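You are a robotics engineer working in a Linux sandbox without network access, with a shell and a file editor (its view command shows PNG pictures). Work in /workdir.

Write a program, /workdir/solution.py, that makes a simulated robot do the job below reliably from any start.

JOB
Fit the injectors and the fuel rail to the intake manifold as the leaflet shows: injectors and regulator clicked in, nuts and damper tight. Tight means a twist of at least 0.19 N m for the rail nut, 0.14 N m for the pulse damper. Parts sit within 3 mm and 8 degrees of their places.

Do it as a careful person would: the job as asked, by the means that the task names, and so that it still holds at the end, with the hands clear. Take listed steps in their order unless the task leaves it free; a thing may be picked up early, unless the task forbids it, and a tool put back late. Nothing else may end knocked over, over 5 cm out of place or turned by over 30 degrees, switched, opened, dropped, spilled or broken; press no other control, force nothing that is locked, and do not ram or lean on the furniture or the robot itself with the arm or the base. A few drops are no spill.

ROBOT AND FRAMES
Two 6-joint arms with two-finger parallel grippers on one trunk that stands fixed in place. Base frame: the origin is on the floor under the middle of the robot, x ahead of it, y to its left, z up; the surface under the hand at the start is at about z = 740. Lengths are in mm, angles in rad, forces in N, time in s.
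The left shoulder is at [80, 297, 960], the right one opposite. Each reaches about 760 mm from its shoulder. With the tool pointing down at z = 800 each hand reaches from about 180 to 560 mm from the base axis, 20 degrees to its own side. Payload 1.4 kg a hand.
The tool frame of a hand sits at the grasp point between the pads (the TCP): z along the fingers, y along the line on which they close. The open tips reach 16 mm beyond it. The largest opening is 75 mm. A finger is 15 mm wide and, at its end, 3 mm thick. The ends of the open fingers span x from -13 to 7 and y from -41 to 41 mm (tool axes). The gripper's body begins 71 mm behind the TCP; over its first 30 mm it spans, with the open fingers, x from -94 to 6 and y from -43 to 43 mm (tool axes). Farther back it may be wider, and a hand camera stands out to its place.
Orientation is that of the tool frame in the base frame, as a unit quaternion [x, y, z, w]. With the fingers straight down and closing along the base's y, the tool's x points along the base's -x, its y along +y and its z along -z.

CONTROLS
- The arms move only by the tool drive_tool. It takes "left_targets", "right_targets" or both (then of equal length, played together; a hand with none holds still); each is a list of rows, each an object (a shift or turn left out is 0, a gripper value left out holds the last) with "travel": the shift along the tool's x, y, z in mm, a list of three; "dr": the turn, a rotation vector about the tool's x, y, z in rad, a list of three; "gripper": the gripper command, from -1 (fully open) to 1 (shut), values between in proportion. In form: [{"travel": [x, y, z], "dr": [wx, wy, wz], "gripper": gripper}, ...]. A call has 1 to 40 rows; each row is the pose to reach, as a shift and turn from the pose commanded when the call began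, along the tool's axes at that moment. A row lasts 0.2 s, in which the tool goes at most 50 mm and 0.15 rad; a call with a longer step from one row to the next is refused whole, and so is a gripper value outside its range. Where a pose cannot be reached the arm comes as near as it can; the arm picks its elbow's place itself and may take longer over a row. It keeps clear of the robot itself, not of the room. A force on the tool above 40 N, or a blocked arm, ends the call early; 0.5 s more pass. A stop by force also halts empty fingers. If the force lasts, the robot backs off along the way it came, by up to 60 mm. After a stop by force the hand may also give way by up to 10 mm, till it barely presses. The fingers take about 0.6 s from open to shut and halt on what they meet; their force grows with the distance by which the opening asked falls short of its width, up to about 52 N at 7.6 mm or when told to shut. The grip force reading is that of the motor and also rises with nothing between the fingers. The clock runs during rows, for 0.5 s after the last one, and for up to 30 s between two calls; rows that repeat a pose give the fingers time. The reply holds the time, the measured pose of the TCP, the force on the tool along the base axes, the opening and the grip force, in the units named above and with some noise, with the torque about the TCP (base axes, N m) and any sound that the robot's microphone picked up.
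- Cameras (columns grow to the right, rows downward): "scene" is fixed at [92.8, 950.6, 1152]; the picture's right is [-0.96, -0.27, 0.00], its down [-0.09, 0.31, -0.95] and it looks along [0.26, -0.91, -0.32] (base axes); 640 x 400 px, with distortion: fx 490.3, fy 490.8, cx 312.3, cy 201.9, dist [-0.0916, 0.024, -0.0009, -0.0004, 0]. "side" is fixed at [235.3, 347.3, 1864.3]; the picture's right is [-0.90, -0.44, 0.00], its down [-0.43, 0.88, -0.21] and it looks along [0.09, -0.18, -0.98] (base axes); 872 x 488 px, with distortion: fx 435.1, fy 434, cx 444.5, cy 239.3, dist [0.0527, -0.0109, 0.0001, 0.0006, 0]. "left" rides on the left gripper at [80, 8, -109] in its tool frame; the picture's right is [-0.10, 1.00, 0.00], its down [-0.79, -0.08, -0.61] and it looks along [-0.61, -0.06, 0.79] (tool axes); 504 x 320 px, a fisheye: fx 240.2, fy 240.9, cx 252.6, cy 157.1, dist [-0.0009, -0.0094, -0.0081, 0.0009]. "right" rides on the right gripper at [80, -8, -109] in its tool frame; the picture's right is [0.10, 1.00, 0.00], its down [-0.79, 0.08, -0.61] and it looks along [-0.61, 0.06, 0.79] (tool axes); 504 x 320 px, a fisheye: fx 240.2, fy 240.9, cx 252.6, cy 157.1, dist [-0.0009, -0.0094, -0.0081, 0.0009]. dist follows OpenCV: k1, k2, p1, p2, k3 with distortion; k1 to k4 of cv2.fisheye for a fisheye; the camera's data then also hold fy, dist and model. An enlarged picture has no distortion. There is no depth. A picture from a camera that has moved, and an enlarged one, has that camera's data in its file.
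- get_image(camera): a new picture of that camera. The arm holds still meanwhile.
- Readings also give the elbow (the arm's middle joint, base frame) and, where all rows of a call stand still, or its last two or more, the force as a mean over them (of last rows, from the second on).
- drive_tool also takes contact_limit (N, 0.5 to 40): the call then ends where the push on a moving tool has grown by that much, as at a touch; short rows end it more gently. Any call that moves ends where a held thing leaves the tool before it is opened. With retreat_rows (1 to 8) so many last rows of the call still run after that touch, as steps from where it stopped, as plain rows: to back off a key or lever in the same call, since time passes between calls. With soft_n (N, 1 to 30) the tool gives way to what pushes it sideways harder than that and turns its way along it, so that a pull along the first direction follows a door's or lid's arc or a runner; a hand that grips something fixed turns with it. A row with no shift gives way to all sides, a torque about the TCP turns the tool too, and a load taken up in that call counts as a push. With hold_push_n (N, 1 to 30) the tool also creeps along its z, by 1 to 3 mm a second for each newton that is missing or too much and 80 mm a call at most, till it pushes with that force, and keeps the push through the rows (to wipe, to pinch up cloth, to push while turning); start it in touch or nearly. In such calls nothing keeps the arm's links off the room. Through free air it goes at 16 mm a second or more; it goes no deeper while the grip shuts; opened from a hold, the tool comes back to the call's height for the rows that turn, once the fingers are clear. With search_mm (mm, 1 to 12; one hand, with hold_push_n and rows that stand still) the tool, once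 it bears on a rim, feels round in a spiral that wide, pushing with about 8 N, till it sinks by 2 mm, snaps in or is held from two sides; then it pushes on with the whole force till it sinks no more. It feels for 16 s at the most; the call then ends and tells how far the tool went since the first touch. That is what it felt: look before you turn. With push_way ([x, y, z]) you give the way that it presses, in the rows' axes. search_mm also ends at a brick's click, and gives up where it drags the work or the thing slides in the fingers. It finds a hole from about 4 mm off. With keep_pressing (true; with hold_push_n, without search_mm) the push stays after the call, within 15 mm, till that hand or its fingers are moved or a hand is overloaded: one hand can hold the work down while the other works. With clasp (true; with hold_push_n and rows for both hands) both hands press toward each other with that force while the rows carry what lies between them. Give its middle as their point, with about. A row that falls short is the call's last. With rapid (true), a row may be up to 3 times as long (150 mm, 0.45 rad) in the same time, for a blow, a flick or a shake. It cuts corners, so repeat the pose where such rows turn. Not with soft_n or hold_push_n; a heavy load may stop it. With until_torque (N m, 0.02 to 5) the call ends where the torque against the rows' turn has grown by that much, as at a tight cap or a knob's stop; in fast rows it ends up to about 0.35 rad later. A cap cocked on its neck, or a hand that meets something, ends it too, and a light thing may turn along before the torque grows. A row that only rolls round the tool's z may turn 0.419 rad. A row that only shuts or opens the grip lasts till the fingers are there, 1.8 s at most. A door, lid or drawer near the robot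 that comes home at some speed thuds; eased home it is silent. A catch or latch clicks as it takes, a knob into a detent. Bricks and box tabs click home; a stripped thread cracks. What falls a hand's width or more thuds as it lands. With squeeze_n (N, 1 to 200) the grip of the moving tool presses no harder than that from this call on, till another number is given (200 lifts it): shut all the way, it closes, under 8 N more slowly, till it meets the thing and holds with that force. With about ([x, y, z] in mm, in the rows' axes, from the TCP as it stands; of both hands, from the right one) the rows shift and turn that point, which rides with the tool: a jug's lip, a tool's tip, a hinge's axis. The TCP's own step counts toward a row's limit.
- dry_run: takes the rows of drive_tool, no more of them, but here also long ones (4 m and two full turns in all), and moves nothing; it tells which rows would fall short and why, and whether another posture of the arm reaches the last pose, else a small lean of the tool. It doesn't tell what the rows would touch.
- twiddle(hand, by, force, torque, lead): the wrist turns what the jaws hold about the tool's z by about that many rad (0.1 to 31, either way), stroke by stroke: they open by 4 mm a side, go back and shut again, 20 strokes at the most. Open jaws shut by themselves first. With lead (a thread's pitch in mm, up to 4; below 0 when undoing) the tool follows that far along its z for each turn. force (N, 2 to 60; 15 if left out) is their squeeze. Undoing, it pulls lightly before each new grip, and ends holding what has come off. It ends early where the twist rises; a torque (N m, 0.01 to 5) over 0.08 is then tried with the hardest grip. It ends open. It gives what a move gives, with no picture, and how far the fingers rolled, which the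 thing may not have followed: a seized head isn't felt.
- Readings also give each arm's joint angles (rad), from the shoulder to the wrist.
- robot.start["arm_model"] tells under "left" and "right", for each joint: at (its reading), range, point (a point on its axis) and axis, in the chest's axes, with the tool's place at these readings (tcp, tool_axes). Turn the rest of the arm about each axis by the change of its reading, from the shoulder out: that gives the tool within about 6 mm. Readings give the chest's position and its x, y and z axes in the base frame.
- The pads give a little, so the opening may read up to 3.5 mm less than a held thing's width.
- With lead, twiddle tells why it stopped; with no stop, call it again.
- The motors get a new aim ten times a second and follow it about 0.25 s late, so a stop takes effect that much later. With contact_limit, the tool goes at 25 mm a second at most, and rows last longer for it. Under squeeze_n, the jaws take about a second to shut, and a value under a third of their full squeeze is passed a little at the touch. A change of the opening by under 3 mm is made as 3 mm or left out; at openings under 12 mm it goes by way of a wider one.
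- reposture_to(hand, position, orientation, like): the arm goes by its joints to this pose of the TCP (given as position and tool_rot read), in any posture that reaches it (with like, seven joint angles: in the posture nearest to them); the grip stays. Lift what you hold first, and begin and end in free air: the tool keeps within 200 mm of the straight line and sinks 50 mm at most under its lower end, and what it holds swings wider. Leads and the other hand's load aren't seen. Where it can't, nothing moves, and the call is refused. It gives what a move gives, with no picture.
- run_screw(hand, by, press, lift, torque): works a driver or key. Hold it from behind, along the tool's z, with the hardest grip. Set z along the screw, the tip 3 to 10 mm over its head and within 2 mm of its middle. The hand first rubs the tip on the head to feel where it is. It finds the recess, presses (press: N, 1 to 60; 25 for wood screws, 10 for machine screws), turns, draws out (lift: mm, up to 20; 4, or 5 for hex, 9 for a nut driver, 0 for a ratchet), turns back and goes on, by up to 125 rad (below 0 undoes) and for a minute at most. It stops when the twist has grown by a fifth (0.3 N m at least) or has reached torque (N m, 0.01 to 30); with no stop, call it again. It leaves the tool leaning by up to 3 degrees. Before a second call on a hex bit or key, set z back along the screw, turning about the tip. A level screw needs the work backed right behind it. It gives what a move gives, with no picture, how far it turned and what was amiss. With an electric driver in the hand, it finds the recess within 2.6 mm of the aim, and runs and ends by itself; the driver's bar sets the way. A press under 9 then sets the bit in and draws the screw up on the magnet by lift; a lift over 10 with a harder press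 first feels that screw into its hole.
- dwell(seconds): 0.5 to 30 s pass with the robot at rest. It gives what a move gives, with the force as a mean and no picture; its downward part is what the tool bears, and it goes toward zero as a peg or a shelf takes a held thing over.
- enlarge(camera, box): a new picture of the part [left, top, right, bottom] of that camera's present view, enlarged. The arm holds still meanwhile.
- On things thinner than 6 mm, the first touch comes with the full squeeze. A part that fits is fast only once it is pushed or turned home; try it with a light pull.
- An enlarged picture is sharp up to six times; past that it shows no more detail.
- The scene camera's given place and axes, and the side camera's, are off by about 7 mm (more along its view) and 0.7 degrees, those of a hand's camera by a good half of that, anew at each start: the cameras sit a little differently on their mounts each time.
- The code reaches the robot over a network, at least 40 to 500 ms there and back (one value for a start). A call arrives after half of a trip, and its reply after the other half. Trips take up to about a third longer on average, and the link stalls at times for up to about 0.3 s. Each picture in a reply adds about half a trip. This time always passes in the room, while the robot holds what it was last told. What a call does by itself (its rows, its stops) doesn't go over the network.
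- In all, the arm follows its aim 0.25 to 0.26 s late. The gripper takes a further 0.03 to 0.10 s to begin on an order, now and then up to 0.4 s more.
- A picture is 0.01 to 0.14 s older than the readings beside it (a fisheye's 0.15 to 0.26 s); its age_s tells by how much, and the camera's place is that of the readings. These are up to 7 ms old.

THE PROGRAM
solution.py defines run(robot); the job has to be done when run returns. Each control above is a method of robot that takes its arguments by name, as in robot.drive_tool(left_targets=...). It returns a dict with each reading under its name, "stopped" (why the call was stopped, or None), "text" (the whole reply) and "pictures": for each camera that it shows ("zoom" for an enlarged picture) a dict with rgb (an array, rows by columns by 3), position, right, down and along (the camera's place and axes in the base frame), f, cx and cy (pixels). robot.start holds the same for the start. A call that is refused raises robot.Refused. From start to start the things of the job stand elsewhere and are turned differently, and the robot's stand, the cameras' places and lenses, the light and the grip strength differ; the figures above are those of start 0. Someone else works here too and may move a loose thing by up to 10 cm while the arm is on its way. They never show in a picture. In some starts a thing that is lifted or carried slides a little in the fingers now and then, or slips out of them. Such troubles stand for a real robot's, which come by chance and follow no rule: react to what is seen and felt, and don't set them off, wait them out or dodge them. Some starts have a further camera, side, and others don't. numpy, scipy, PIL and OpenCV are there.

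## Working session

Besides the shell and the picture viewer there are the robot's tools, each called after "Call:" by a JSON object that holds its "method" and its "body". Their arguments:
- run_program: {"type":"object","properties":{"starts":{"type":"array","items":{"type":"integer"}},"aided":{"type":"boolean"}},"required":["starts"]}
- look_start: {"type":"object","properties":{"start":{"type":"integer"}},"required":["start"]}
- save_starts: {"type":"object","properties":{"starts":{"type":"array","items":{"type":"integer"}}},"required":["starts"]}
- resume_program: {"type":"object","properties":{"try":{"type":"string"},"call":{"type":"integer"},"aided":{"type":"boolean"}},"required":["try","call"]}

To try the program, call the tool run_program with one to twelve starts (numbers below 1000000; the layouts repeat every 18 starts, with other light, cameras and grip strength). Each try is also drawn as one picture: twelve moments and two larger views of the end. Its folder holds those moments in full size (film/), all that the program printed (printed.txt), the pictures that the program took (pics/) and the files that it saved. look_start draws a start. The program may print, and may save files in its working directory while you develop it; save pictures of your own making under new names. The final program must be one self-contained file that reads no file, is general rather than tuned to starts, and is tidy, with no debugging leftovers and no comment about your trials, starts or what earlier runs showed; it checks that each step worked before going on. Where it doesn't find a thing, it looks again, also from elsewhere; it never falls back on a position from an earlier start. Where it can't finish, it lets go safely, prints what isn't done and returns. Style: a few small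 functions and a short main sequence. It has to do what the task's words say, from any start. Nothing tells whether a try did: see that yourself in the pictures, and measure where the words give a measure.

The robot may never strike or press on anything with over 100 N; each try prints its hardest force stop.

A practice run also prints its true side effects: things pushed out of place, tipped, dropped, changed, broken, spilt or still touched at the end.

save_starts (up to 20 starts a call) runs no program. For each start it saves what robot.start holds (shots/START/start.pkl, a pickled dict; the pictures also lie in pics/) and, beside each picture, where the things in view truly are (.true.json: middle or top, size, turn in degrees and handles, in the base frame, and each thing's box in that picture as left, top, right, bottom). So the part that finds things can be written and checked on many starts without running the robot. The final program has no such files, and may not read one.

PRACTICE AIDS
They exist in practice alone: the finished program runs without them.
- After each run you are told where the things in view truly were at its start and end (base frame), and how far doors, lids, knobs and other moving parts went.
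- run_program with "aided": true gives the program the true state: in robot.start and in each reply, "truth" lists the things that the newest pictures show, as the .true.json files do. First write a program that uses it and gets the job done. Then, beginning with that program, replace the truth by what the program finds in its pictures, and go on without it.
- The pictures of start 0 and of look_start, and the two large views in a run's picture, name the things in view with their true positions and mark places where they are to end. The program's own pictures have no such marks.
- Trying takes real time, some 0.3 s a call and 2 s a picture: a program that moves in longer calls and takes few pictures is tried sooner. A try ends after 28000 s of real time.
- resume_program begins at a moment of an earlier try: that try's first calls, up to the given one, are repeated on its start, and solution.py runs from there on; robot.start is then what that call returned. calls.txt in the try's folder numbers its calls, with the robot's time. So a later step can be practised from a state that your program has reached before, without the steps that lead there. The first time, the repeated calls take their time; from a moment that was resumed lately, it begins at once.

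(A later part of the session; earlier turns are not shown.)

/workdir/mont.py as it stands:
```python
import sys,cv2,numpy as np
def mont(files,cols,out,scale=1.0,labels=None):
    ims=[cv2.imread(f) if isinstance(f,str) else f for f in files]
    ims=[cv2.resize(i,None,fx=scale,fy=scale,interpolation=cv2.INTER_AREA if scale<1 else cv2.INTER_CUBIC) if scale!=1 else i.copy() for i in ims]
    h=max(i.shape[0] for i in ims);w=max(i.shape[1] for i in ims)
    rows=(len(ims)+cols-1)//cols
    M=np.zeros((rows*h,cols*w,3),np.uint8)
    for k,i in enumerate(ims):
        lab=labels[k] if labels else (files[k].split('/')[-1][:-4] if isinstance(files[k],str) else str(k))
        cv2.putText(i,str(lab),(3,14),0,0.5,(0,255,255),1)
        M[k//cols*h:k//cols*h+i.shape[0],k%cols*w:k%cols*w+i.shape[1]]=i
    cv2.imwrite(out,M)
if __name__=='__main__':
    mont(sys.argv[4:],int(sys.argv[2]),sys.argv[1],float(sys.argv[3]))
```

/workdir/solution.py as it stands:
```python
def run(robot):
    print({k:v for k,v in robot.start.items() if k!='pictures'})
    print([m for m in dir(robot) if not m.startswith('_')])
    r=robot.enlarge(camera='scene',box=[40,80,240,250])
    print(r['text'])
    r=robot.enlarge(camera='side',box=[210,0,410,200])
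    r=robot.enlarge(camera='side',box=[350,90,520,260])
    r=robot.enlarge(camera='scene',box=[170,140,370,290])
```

View /tmp/a.png

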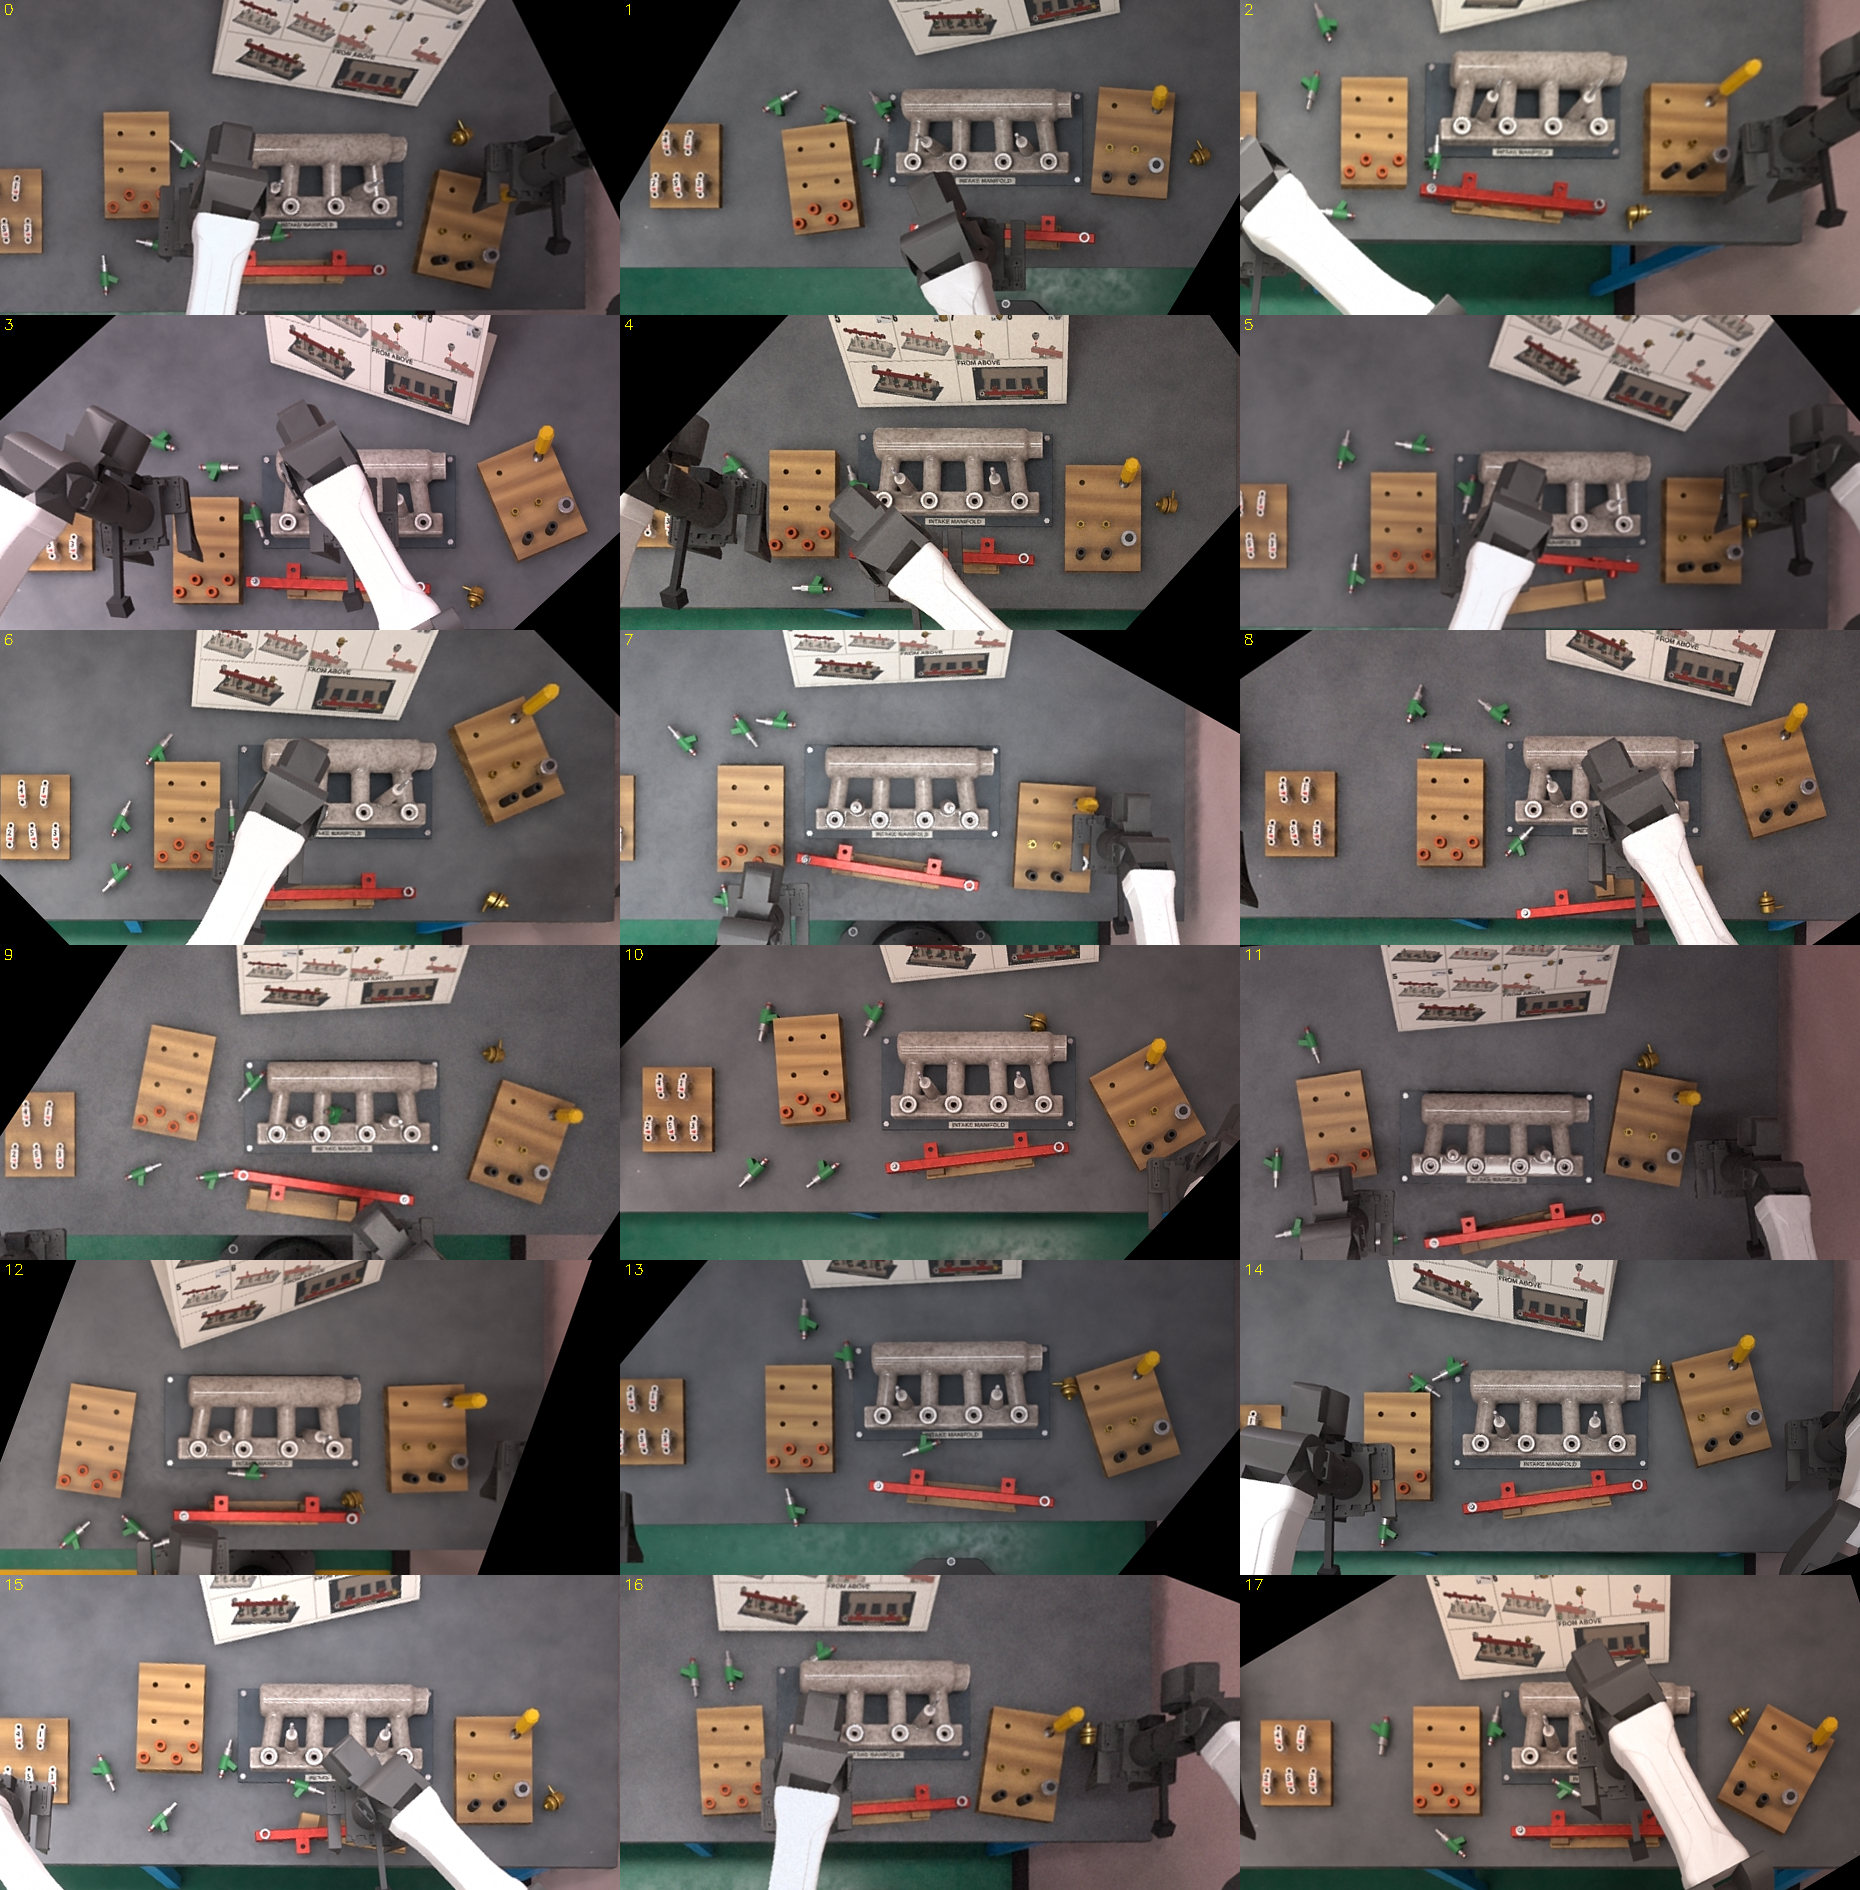

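```bash
cd /workdir; cat > base.py <<'E'
import numpy as np, cv2, pickle
from scipy.spatial.transform import Rotation as Rot
def rv(v): return Rot.from_rotvec(v).as_matrix()
def Rz(a): return rv([0,0,a])
def Ry(a): return rv([0,a,0])
def Rx(a): return rv([a,0,0])
DOWN=np.diag([-1.,1,-1])
class H:
    def __init__(s,robot,side):
        s.r=robot;s.side=side;s.last=robot.start;s.log=[]
    def pose(s):
        return np.array(s.last[s.side+'_position']),Rot.from_quat(s.last[s.side+'_tool_rot']).as_matrix()
    def rows(s,p,R,step=30,astep=0.12):
        p0,R0=s.pose()
        t=R0.T@(np.array(p,float)-p0);w=Rot.from_matrix(R0.T@R).as_rotvec()
        n=int(max(1,np.ceil(np.linalg.norm(t)/step),np.ceil(np.linalg.norm(w)/astep)))
        return [dict(travel=list(t*k/n),dr=list(w*k/n)) for k in range(1,n+1)]
    def drive(s,rows,**k):
        s.last=s.r.drive_tool(**{s.side+'_targets':rows},**k);return s.last
    def go(s,p,R,it=1,**k):
        for i in range(it):
            s.drive(s.rows(p,R),**k)
            q,Q=s.pose()
            print('go',np.round(q-p,1),np.round(np.degrees(Rot.from_matrix(Q@R.T).as_rotvec()),2),s.last['stopped'],s.last['time_s'],s.last[s.side+'_force'])
    def grip(s,g,**k): return s.drive([dict(gripper=g)],**k)
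E
cat > t.py <<'E'
def run(robot):
    L=H(robot,'left');R=H(robot,'right')
    R.go([480,-150,1000],DOWN@Ry(-0.3),3)
    print(R.last['text']); print(R.last.keys(), R.last['pictures'].keys())
    r=robot.get_image(camera='right'); print(r['text']);print(r.keys())
    R.go([500,-100,1000],DOWN@Ry(-0.5),3)
    r=robot.get_image(camera='right')
    for b in ([0,50,106,116],[50,50,156,116],[100,40,206,106],[10,100,116,166],[70,90,176,156],[120,80,226,146],[50,150,156,216],[125,120,231,186]):
        r=robot.enlarge(camera='scene',box=b)
    print(r['pictures']['zoom'].keys())
E
cat base.py t.py > solution.py
```

```text
(no output)
```

Call:
{"method": "run_program", "body": {"starts": [14]}}

```text
start 14: the program ran to its end; ended at 11 s after 16 calls; force stops 0; side effects: none; picture: runs/003_start14/film.png
truly, at the start (base frame, mm): injector seal middle [390.0, 348.0, 772.0], turned -90.0 degrees; injector seal middle [414.0, 316.0, 772.0], turned -90.0 degrees; injector seal middle [390.0, 284.0, 772.0], turned -90.0 degrees; injector seal middle [414.0, 252.0, 772.0], turned -90.0 degrees; rail spacer middle [474.0, -314.0, 783.0], turned -75.0 degrees; rail spacer middle [487.0, -363.0, 783.0], turned -75.0 degrees; fuel rail middle [386.0, -10.0, 777.0], turned -82.0 degrees; fuel injector middle [453.0, 414.0, 749.0], turned -72.0 degrees; fuel injector middle [633.0, 204.0, 753.0], turned 7.0 degrees; fuel injector middle [315.0, 321.0, 749.0], turned -97.0 degrees; fuel injector middle [592.0, 255.0, 749.0], turned 145.0 degrees; rail nut middle [532.0, -299.0, 771.0], turned -75.0 degrees; rail nut middle [545.0, -347.0, 771.0], turned -75.0 degrees; pressure regulator middle [625.0, -219.0, 763.0], turned -108.0 degrees;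 pulse damper middle [527.0, -396.0, 781.0], turned -75.0 degrees; fittings board middle [558.0, -339.0, 753.0], turned -75.0 degrees
truly, at the end (base frame, mm): injector seal middle [390.0, 348.0, 772.0], turned -90.0 degrees; injector seal middle [414.0, 316.0, 772.0], turned -90.0 degrees; injector seal middle [390.0, 284.0, 772.0], turned -90.0 degrees; injector seal middle [414.0, 252.0, 772.0], turned -90.0 degrees; rail spacer middle [474.0, -314.0, 783.0], turned -75.0 degrees; rail spacer middle [487.0, -363.0, 783.0], turned -75.0 degrees; fuel rail middle [386.0, -10.0, 777.0], turned -82.0 degrees; fuel injector middle [453.0, 414.0, 749.0], turned -72.0 degrees; fuel injector middle [633.0, 204.0, 753.0], turned 7.0 degrees; fuel injector middle [315.0, 321.0, 749.0], turned -97.0 degrees; fuel injector middle [592.0, 255.0, 749.0], turned 145.0 degrees; rail nut middle [532.0, -299.0, 771.0], turned -75.0 degrees; rail nut middle [545.0, -347.0, 771.0], turned -75.0 degrees; pressure regulator middle [625.0, -219.0, 763.0], turned -108.0 degrees; pulse damper middle [527.0, -396.0, 781.0], turned -75.0 degrees; rail rest middle [372.0, -12.0, 754.0], turned -82.0 degrees
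go [ 0.7  3.  -0.5] [ 0.   -0.06  0.  ] None 3.3 [5.7, 2.2, 2.1]
go [-0.3 -0.5 -0.3] [ 0.02 -0.06 -0.11] None 4.2 [-6.3, -2.5, -2.7]
go [-0.2 -0.5  0.6] [ 0.02 -0.06 -0.11] None 5.1 [-2.5, -0.1, -2.1]
time_s: 5.1
left_position: [298.5, 259.1, 1024.6]
left_tool_rot: [0.001, 1.0, 0.001, -0.001]
left_force: [0.2, 0.4, -0.3]
left_moment: [-0.02, 0.0, 0.0]
left_finger_gap: 75.0
left_grip_force: 0.1
left_joint angles: [0.147, 0.065, 0.0, 1.581, 1.497, 1.573, 0.143]
left_elbow: [97.1, 295.0, 1223.1]
right_position: [479.8, -150.5, 1000.6]
right_tool_rot: [0.001, 0.989, 0.0, 0.15]
right_force: [-2.5, -0.1, -2.1]
right_moment: [0.0, 0.0, -0.03]
right_finger_gap: 75.0
right_grip_force: 0.2
right_joint angles: [0.347, 0.63, 0.0, 0.897, 1.328, 1.674, 0.335]
right_elbow: [225.0, -239.8, 1173.1]
right joints allow a turn about the tool's z of: [1.745, -2.443]
chest position: [0.1, 0.0, 960.0]
chest axes: [[1.0, 0.0, 0.0], [0.0, 1.0, 0.0], [0.0, 0.0, 1.0]]
dict_keys(['stopped', 'text', 'time_s', 'left_position', 'left_tool_rot', 'left_force', 'left_moment', 'left_finger_gap', 'left_grip_force', 'left_joint angles', 'left_elbow', 'right_position', 'right_tool_rot', 'right_force', 'right_moment', 'right_finger_gap', 'right_grip_force', 'right_joint angles', 'right_elbow', "right joints allow a turn about the tool's z of", 'chest position', 'chest axes', 'pictures']) dict_keys([])
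taken
dict_keys(['stopped', 'text', 'taken', 'pictures'])
go [-1.  -1.4 -0.5] [-0.11  0.3   0.44] None 6.5 [6.5, 3.3, 2.4]
go [ 0.2 -0.5  1.1] [0.08 0.05 0.14] None 7.4 [-4.8, -4.0, -2.6]
go [ 0.3  0.  -0.4] [ 0.03  0.16 -0.11] None 8.3 [3.9, 2.6, 1.2]
dict_keys(['position', 'right', 'down', 'along', 'f', 'cx', 'cy', 'age_s', 'rgb'])
```

```bash
cd /workdir; ls runs/003_start14/pics; python3 mont.py /tmp/a.png 3 1 $(ls runs/003_start14/pics/*zoom.png) $(ls runs/003_start14/pics/*right.png | tail -1)
```

```text
000_left.json
000_left.png
000_right.json
000_right.png
000_scene.json
000_scene.png
000_side.json
000_side.png
005_right.json
005_right.png
009_right.json
009_right.png
010_zoom.json
010_zoom.png
011_zoom.json
011_zoom.png
012_zoom.json
012_zoom.png
013_zoom.json
013_zoom.png
014_zoom.json
014_zoom.png
015_zoom.json
015_zoom.png
017_zoom.json
017_zoom.png
018_zoom.json
018_zoom.png
```

View /tmp/a.png

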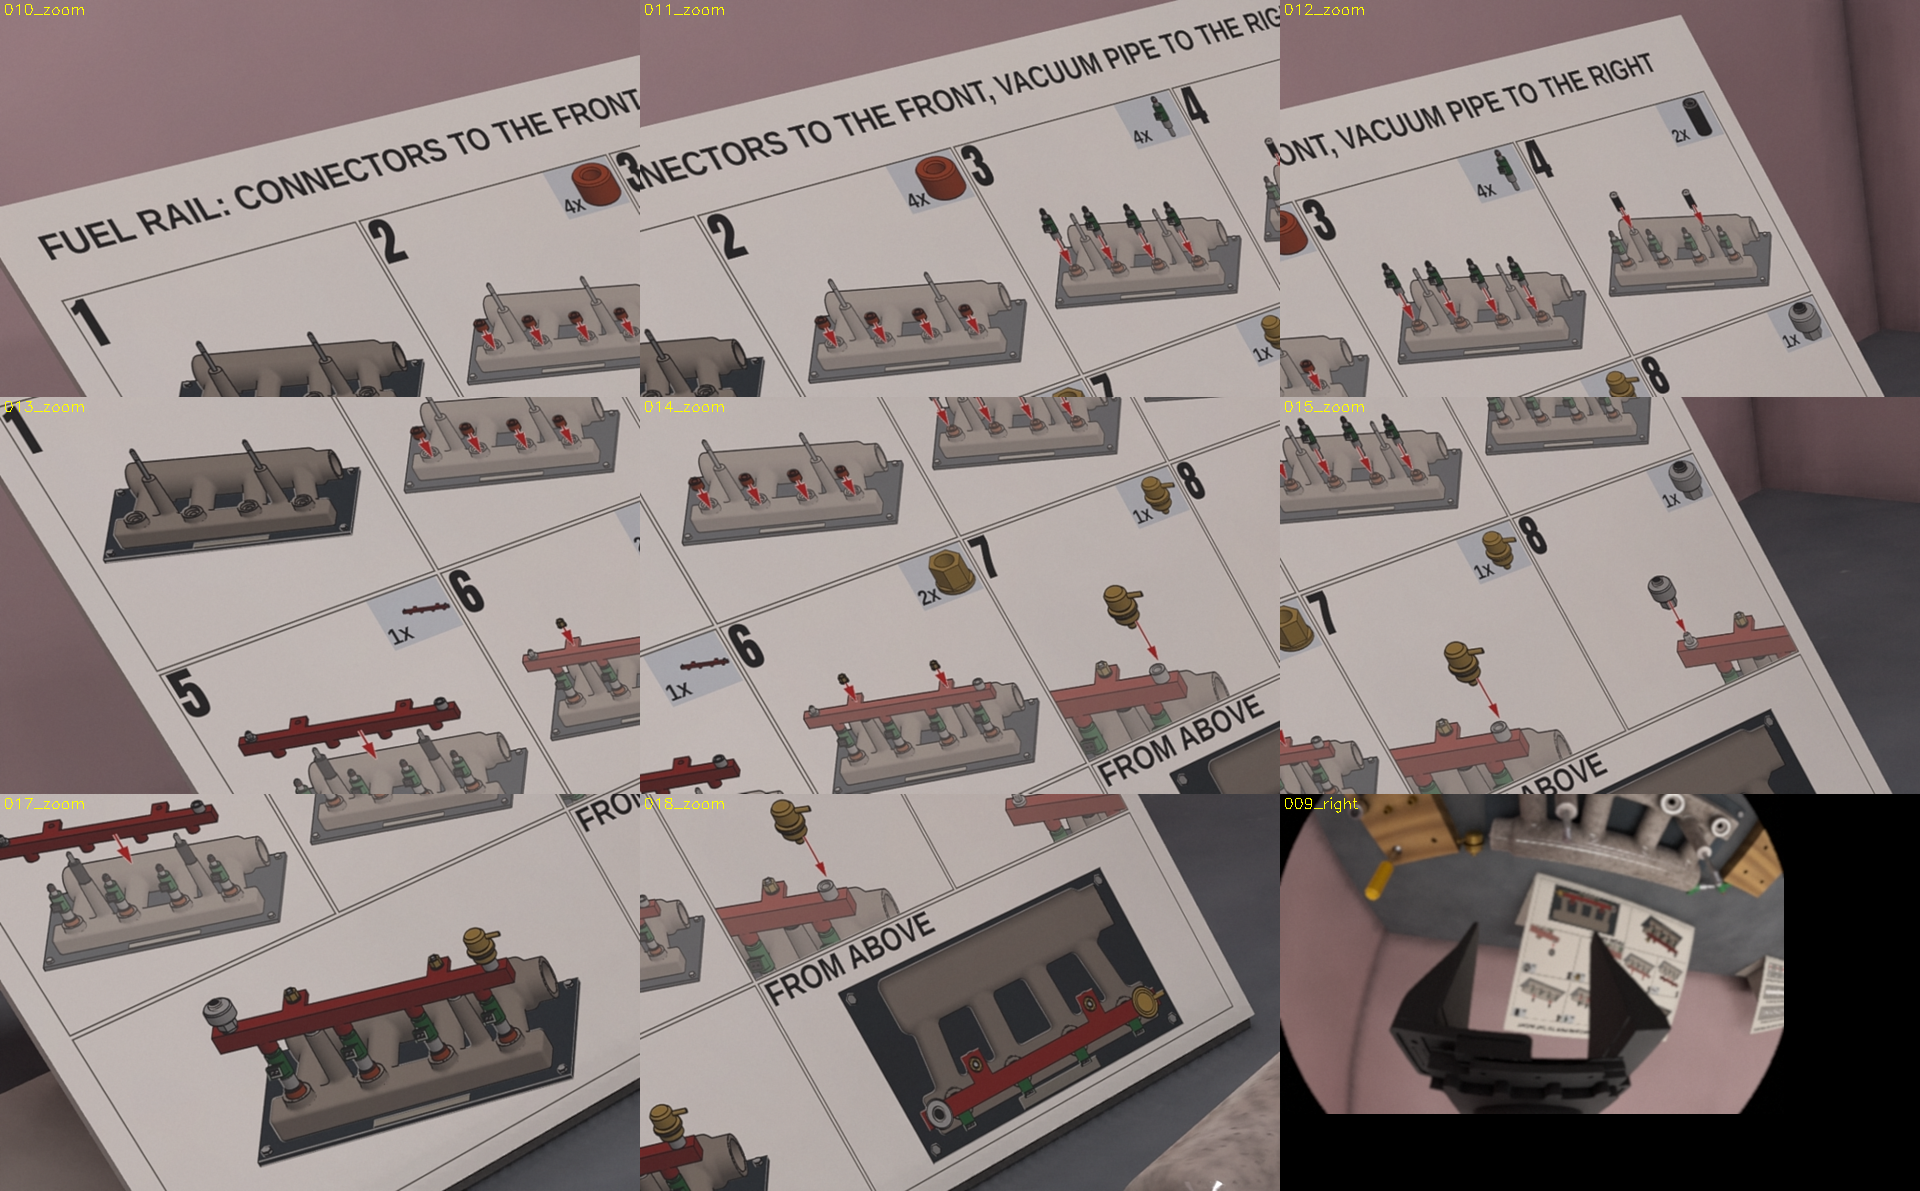

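```bash
cd /workdir; cat > kin.py <<'E'
import numpy as np
from scipy.spatial.transform import Rotation as Rot
from scipy.optimize import least_squares
J=[0,1,3,4,5,6]
class Kin:
    def __init__(s,start,side):
        m=start['arm_model'][side];c=np.array(start['chest position'])
        s.at=np.array(m['at'])[J];s.lim=np.array(m['range'])[J];s.pt=np.array(m['point'])[J]+c
        s.ax=np.array(m['axis'])[J];s.ax/=np.linalg.norm(s.ax,axis=1)[:,None]
        s.p=np.array(m['tcp'])+c;u,_,v=np.linalg.svd(np.array(m['tool_axes']).T);s.R=u@v
    def fk(s,q,full=False):
        R=np.eye(3);t=np.zeros(3);P=[];A=[]
        for a,p,d in zip(s.ax,s.pt,q-s.at):
            P.append(R@p+t);A.append(R@a)
            Q=Rot.from_rotvec(a*d).as_matrix();t=t+R@(p-Q@p);R=R@Q
        if full: return R@s.p+t,R@s.R,np.array(P),np.array(A)
        return R@s.p+t,R@s.R
    def ik(s,p,R,q=None):
        q=s.at.copy() if q is None else q.copy()
        for i in range(60):
            a,B,P,A=s.fk(q,True)
            e=np.r_[p-a,200*Rot.from_matrix(R@B.T).as_rotvec()]
            if np.linalg.norm(e)<.05:break
            Jm=np.vstack([np.cross(A,a-P).T,200*A.T])
            d=np.linalg.solve(Jm.T@Jm+25*np.eye(6),Jm.T@e)
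            q=np.clip(q+d*min(1,.4/np.abs(d).max()),s.lim[:,0],s.lim[:,1])
        return q,np.linalg.norm(e)
E
cat > t.py <<'E'
LOG=[]
def snap(h,box=None):
    r=h.r.get_image(camera=h.side) if box is None else h.r.enlarge(camera=h.side,box=box)
    p=list(r['pictures'].values())[0]
    LOG.append(dict(pic=p,side=h.side,read={k:v for k,v in h.last.items() if k!='pictures'},box=box,truth=r.get('truth')))
    return p
def run(robot):
    L=H(robot,'left');R=H(robot,'right')
    # start 10: manifold about (570,-90)
    for h,sg in ((R,-1),(L,1)):
        for p,Q in (([570,-170,930],DOWN),([570,-90,960],DOWN@Ry(0.3)),([570,-10,930],DOWN),([500,-90,980],DOWN),([450,-90,930],DOWN@Ry(-0.4)),([450,-90,880],DOWN@Ry(-0.9)),([540,-90,930],Rz(-sg*0.7)@DOWN),([540,-90,930],Rz(-sg*1.5)@DOWN),([540,-90,930],Rz(sg*0.5)@DOWN),([600,-90,1000],DOWN@Ry(0.3))):
            h.go(p,Q,2)
            snap(h)
            snap(h,[126,0,378,160])
        h.go([350,sg*400,1020],DOWN,1)
    for g in (-1,0,0.5,1):
        R.grip(g);L.grip(g)
        snap(R,[152,90,352,217]);snap(L,[152,90,352,217])
    for cam,bs in (('side',[[330,100,480,184],[430,100,580,184],[330,170,480,254],[430,170,580,254]]),('scene',[[170,150,330,250]])):
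        for b in bs:
            LOG.append(dict(pic=robot.enlarge(camera=cam,box=b)['pictures']['zoom'],side=cam))
    pickle.dump((robot.start,LOG),open('log.pkl','wb'))
E
cat base.py t.py > solution.py; python3 - <<'E'
import pickle
from kin import *
from base import *
s=pickle.load(open('shots/10/start.pkl','rb'))
for side,sg in (('right',-1),('left',1)):
    K=Kin(s,side)
    for p,Q in (([570,-170,930],DOWN),([570,-90,960],DOWN@Ry(0.3)),([570,-10,930],DOWN),([500,-90,980],DOWN),([450,-90,930],DOWN@Ry(-0.4)),([450,-90,880],DOWN@Ry(-0.9)),([540,-90,930],Rz(-sg*0.7)@DOWN),([540,-90,930],Rz(-sg*1.5)@DOWN),([540,-90,930],Rz(sg*0.5)@DOWN),([600,-90,1000],DOWN@Ry(0.3))):
        q,e=K.ik(np.array(p),Q);print(side,p,q.round(2),round(e,1))
K=Kin(s,'left')
for tilt in (0,-.3,-.6,-.9,-1.2,-1.57,.3,.6):
  for z in (760,830,900,1000):
    ok=[r for r in range(100,800,10) if K.ik(np.array([60+r,300,z]),DOWN@Ry(tilt))[1]<1]
    print(tilt,z,ok[:1],ok[-1:])
E
```

```text
right [570, -170, 930] [0.23 1.09 0.43 1.37 1.57 0.23] 60.4
right [570, -90, 960] [0.33 1.09 0.43 1.37 1.47 0.33] 126.4
right [570, -10, 930] [0.48 1.01 0.63 1.3  1.57 0.5 ] 92.9
right [500, -90, 980] [0.41 0.91 0.57 1.36 1.57 0.41] 71.4
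right [450, -90, 930] [0.52 0.49 1.41 0.89 1.77 0.49] 0.0
right [450, -90, 880] [ 0.63  0.29  2.13 -0.07  2.05  0.43] 0.0
right [540, -90, 930] [ 0.43  1.29  0.03  1.54  1.57 -0.27] 53.9
right [540, -90, 930] [ 0.48  1.27  0.03  1.54  1.57 -1.02] 48.7
right [540, -90, 930] [0.35 1.28 0.03 1.54 1.57 0.85] 49.8
right [600, -90, 1000] [0.32 1.05 0.43 1.36 1.47 0.32] 149.4
left [570, -170, 930] [0.7  1.34 0.09 1.54 1.57 0.71] 189.1
left [570, -90, 960] [0.57 1.34 0.03 1.54 1.42 0.57] 167.2
left [570, -10, 930] [0.51 1.33 0.03 1.54 1.57 0.51] 97.2
left [500, -90, 980] [0.68 1.22 0.07 1.54 1.57 0.68] 98.9
left [450, -90, 930] [0.82 1.27 0.03 1.54 1.86 0.78] 20.4
left [450, -90, 880] [0.94 0.75 1.37 0.38 2.25 0.7 ] 0.0
left [540, -90, 930] [ 0.68  1.3   0.12  1.54  1.57 -0.01] 130.4
left [540, -90, 930] [ 0.73  1.24  0.22  1.54  1.58 -0.78] 123.5
left [540, -90, 930] [0.62 1.13 0.43 1.35 1.57 1.12] 95.8
left [600, -90, 1000] [0.55 1.03 0.57 1.34 1.43 0.56] 198.0
0 760 [100] [490]
0 830 [100] [480]
0 900 [100] [450]
0 1000 [100] [350]
-0.3 760 [130] [560]
-0.3 830 [100] [550]
-0.3 900 [100] [530]
-0.3 1000 [100] [470]
-0.6 760 [210] [630]
-0.6 830 [100] [620]
-0.6 900 [100] [610]
-0.6 1000 [100] [560]
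-0.9 760 [270] [690]
-0.9 830 [250] [690]
-0.9 900 [150] [680]
-0.9 1000 [100] [640]
-1.2 760 [400] [740]
-1.2 830 [320] [740]
-1.2 900 [280] [740]
-1.2 1000 [160] [710]
-1.57 760 [580] [750]
-1.57 830 [540] [770]
-1.57 900 [470] [770]
-1.57 1000 [240] [770]
0.3 760 [100] [410]
0.3 830 [100] [390]
0.3 900 [100] [350]
0.3 1000 [] []
0.6 760 [100] [330]
0.6 830 [100] [300]
0.6 900 [100] [240]
0.6 1000 [] []
```

```bash
cd /workdir; cat > t.py <<'E'
LOG=[]
def snap(h,box=None):
    r=h.r.get_image(camera=h.side) if box is None else h.r.enlarge(camera=h.side,box=box)
    p=list(r['pictures'].values())[0]
    LOG.append(dict(pic=p,side=h.side,read={k:v for k,v in h.last.items() if k!='pictures'},box=box,truth=r.get('truth')))
    return p
def poses(start,side,seed,n):
    K=Kin(start,side);rng=np.random.default_rng(seed);out=[]
    while len(out)<n:
        sg=1 if side=='left' else -1
        Q=Rz(-sg*rng.uniform(-.4,1.4))@DOWN@Ry(-rng.uniform(-.3,.8))@Rx(rng.uniform(-.6,.6))
        p=np.array([rng.uniform(330,560),rng.uniform(-120,200),rng.uniform(930,1020)])
        c=p+Q@[80,0,-109]; a=Q@[-.3,0,.95]
        d=np.array([470,40,790])-c
        if d@a/np.linalg.norm(d)<.93 or c[2]<950 or (p+Q@[-94,0,-71])[2]<930: continue
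        q,e=K.ik(p,Q)
        if e<1 and q[2]>.45 and np.all(q>K.lim[:,0]+.1) and np.all(q<K.lim[:,1]-.1): out.append((p,Q))
    return out
def run(robot):
    L=H(robot,'left');R=H(robot,'right')
    R.go([380,-300,1000],DOWN@Ry(-.2))
    L.go([330,450,1000],DOWN@Ry(-.2));R.go([330,-480,1000],DOWN@Ry(-.2))
    for cam,bs in (('side',[[340,110,480,188],[340,170,480,248],[420,140,560,218],[460,50,560,140],[290,230,430,310]]),('scene',[[180,140,290,210],[230,140,340,210],[180,200,290,270],[250,200,360,270],[280,140,390,210],[220,280,330,350]])):
        for b in bs:
            LOG.append(dict(pic=robot.enlarge(camera=cam,box=b)['pictures']['zoom'],side=cam))
    for h,sg in ((R,-1),(L,1)):
        for p,Q in poses(robot.start,h.side,1,14):
            h.go(p,Q,2)
            snap(h)
            snap(h,[126,0,378,160])
        h.go([330,sg*450,1000],DOWN@Ry(-.2),1)
    for g in (-1,0,0.5,1):
        R.grip(g);L.grip(g)
        snap(R,[152,90,352,217]);snap(L,[152,90,352,217])
    pickle.dump((robot.start,LOG),open('log.pkl','wb'))
E
cat base.py kin.py t.py > solution.py
```

```text
(no output)
```

Call:
{"method": "run_program", "body": {"starts": [0], "aided": true}}

```text
start 0: the program ran to its end; ended at 149 s after 144 calls; force stops 0; side effects: none; picture: runs/004_start0/film.png
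truly, at the start (base frame, mm): injector seal middle [427.0, 391.0, 772.0], turned -90.0 degrees; injector seal middle [452.0, 359.0, 772.0], turned -90.0 degrees; injector seal middle [428.0, 327.0, 772.0], turned -90.0 degrees; injector seal middle [452.0, 295.0, 772.0], turned -90.0 degrees; rail spacer middle [319.0, -248.0, 783.0], turned -103.0 degrees; rail spacer middle [308.0, -297.0, 783.0], turned -103.0 degrees; fuel rail middle [314.0, 38.0, 777.0], turned -90.0 degrees; fuel injector middle [364.0, 306.0, 749.0], turned -13.0 degrees; fuel injector middle [533.0, 253.0, 749.0], turned -42.0 degrees; fuel injector middle [297.0, 401.0, 749.0], turned -86.0 degrees; fuel injector middle [378.0, 73.0, 753.0], turned -173.0 degrees; rail nut middle [377.0, -261.0, 771.0], turned -103.0 degrees; rail nut middle [366.0, -310.0, 771.0], turned -103.0 degrees; pressure regulator middle [573.0, -301.0, 758.0], turned 25.0 degrees; pulse damper middle [328.0, -346.0, 781.0], turned -103.0 degrees; yellow nut driver middle [441.0, -365.0, 808.0], turned -103.0 degrees
truly, at the end (base frame, mm): injector seal middle [427.0, 391.0, 772.0], turned -90.0 degrees; injector seal middle [452.0, 359.0, 772.0], turned -90.0 degrees; injector seal middle [428.0, 327.0, 772.0], turned -90.0 degrees; injector seal middle [452.0, 295.0, 772.0], turned -90.0 degrees; rail spacer middle [319.0, -248.0, 783.0], turned -103.0 degrees; rail spacer middle [308.0, -297.0, 783.0], turned -103.0 degrees; fuel rail middle [314.0, 38.0, 777.0], turned -90.0 degrees; fuel injector middle [364.0, 306.0, 749.0], turned -13.0 degrees; fuel injector middle [533.0, 253.0, 749.0], turned -42.0 degrees; fuel injector middle [297.0, 401.0, 749.0], turned -86.0 degrees; fuel injector middle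 [378.0, 73.0, 753.0], turned -173.0 degrees; rail nut middle [377.0, -261.0, 771.0], turned -103.0 degrees; rail nut middle [366.0, -310.0, 771.0], turned -103.0 degrees; pressure regulator middle [573.0, -301.0, 758.0], turned 25.0 degrees; pulse damper middle [328.0, -346.0, 781.0], turned -103.0 degrees; yellow nut driver middle [441.0, -365.0, 808.0], turned -103.0 degrees
, -1.8]
go [-0.7  0.   1. ] [ 0.11 -0.18  0.28] None 53.1 [-0.3, -1.0, -0.5]
go [-1.5  1.5  1.3] [ 0.01 -0.12 -0.3 ] None 56.2 [2.3, 3.2, 1.3]
go [ 0.8 -0.1 -0.1] [-0.15 -0.04  0.09] None 57.2 [1.3, 2.7, 0.9]
go [2.4 0.2 0.7] [ 0.11 -0.33  0.51] None 61.3 [-1.2, -1.2, -0.7]
go [-1.5 -1.1 -1.9] [ 0.1   0.42 -0.37] None 62.2 [4.5, 1.5, 1.7]
go [-1.5  2.  -0.3] [0.18 0.11 0.21] None 64.7 [-2.7, -3.5, -1.6]
go [ 0.8 -0.2  0.9] [-0.37 -0.15 -0.17] None 65.7 [-3.1, -2.0, -1.4]
go [-0.5 -1.6  0.2] [ 0.05 -0.13 -0.46] None 70.3 [-4.4, 2.1, -2.5]
go [ 1.   2.3 -2.1] [-0.3  -0.53  0.08] None 73.6 [-3.8, 2.8, -2.1]
go [-0.5  0.3  0.4] [ 0.11 -0.12 -0.3 ] None 74.5 [-3.9, 2.2, -1.8]
go [-0.8 -1.6  2.2] [-0.03  0.52 -0.25] None 78.7 [-2.5, 1.8, -2.2]
go [-0.5 -0.  -0.9] [0.19 0.42 0.01] None 79.7 [1.7, -1.7, 1.4]
go [1.4 0.6 1.3] [-0.03 -0.8   0.31] None 84.1 [2.2, -0.5, 0.4]
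go [ 0.1  0.1 -0.8] [-0.25  0.13  0.07] None 85.1 [-2.3, -0.4, -0.8]
go [-0.2 -0.3 -0.1] [ 0.13  0.22 -0.49] None 88.5 [2.2, -1.7, 0.3]
go [-0.2 -0.4 -0.2] [0.16 0.07 0.05] None 89.4 [0.0, 0.5, -1.1]
go [ 0.1 -0.2  0.1] [-0.18 -0.44  0.44] None 93.0 [-4.8, 0.9, -0.9]
go [-0.3 -0.1 -0.8] [-0.01  0.33 -0.01] None 94.0 [-3.2, 1.1, -0.3]
go [-1.   1.1  0.9] [-0.17 -0.05 -0.44] None 96.6 [0.0, 0.2, 1.9]
go [-0.1 -0.8 -0.1] [ 0.24  0.06 -0.17] None 97.6 [-1.5, 3.9, -2.5]
go [ 1.   1.2 -1.1] [ 0.28 -0.12  0.05] None 101.2 [-5.9, 5.6, -2.5]
go [-0.2  0.6 -0.3] [-0.12  0.16  0.45] None 102.2 [0.2, -0.1, -0.4]
go [-0.1 -1.5 -0.3] [-0.22  0.04  0.09] None 105.4 [3.3, -1.9, 1.0]
go [ 0.5 -0.1 -0.1] [-0.07 -0.04 -0.2 ] None 106.3 [-0.2, -0.8, -0.6]
go [-0.2  0.8  1.7] [ 0.09 -0.25 -0.17] None 110.7 [3.6, -0.3, 1.0]
go [-0.3 -0.8 -1.1] [0.06 0.07 0.09] None 111.7 [-7.0, -0.1, -1.2]
go [-0.9  0.1 -0.9] [-0.26  0.27  0.18] None 114.8 [3.0, 0.0, 0.1]
go [0.3 0.  0.5] [0.27 0.01 0.24] None 115.8 [-3.5, 1.4, -1.4]
go [-0.6  0.6  0.3] [-0.27  0.05 -0.08] None 119.0 [-2.2, 5.9, -2.1]
go [ 0.2 -0.3 -0.3] [ 0.19 -0.1  -0.1 ] None 120.0 [-2.7, 6.0, -2.8]
go [ 0.3  1.6 -0.1] [ 0.15 -0.29 -0.23] None 123.4 [-3.3, 1.7, -1.6]
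go [ 0.8 -0.3  0.6] [ 0.03 -0.23  0.11] None 124.5 [-4.0, 1.4, -0.9]
go [-0.7 -1.3  1. ] [-0.16  0.05 -0.21] None 127.1 [-6.0, 3.6, -3.8]
go [-0.8  0.2 -0.9] [-0.18  0.28 -0.1 ] None 128.1 [1.9, -1.2, 0.0]
go [ 0.4 -0.  -0.9] [0.26 0.28 0.55] None 131.7 [0.7, 0.2, 0.2]
go [-0.2  0.3 -0.2] [ 0.09 -0.25  0.05] None 132.7 [-1.1, 0.4, -1.1]
go [1.1 0.3 0. ] [-0.07 -0.36 -0.47] None 136.3 [-2.6, -1.4, -3.2]
```

```bash
cd /workdir; ls runs/004*; ls runs/004*/pics | wc -l
```

```text
calls.txt
film
film.png
log.pkl
pics
printed.txt
solution.py
158
```

```bash
cd /workdir; python3 - <<'E'
import pickle
from mont import *
s,L=pickle.load(open('runs/004_start0/log.pkl','rb'))
im=lambda i:L[i]['pic']['rgb'][...,::-1].copy()
mont([im(i) for i in range(0,11)],3,'/tmp/a.png',0.75)
mont([im(i) for i in range(11,67,2)][:12]+[im(i) for i in range(67,75)],4,'/tmp/b.png',1)
for i in (0,11,12,67): print({k:v for k,v in L[i]['pic'].items() if k!='rgb'},L[i]['pic']['rgb'].shape)
E
```

```text
{'position': array([ 235.3,  347.3, 1864.3]), 'right': array([-0.8975, -0.4409,  0.    ]), 'down': array([-0.4315,  0.8783, -0.206 ]), 'along': array([ 0.0908, -0.1849, -0.9786]), 'f': 2717.8, 'cx': 650.6, 'cy': 806.7, 'age_s': 0.082} (487, 872, 3)
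{'position': array([ 319.6, -133.4, 1011.7]), 'right': array([-0.3867,  0.9117,  0.1394]), 'down': array([ 0.3393, -0.    ,  0.9408]), 'along': array([ 0.8575,  0.411 , -0.3093]), 'f': 240.2, 'cx': 252.6, 'cy': 157.1, 'fy': 240.9, 'dist': array([-0.0009, -0.0094, -0.0081,  0.0009]), 'model': 'fisheye', 'age_s': 0.24} (320, 504, 3)
{'position': array([ 319.6, -133.4, 1011.7]), 'right': array([-0.3867,  0.9117,  0.1394]), 'down': array([ 0.3393, -0.    ,  0.9407]), 'along': array([ 0.8575,  0.4111, -0.3093]), 'f': 357.7, 'cx': 253.3, 'cy': 406.3, 'age_s': 0.25} (504, 504, 3)
{'position': array([ 230.2, -459.9, 1091.9]), 'right': array([-0.0879,  0.996 , -0.0175]), 'down': array([0.6495, 0.0706, 0.7571]), 'along': array([ 0.7553,  0.0552, -0.6531]), 'f': 553.3, 'cx': 253.6, 'cy': 261.3, 'age_s': 0.251} (504, 504, 3)
```

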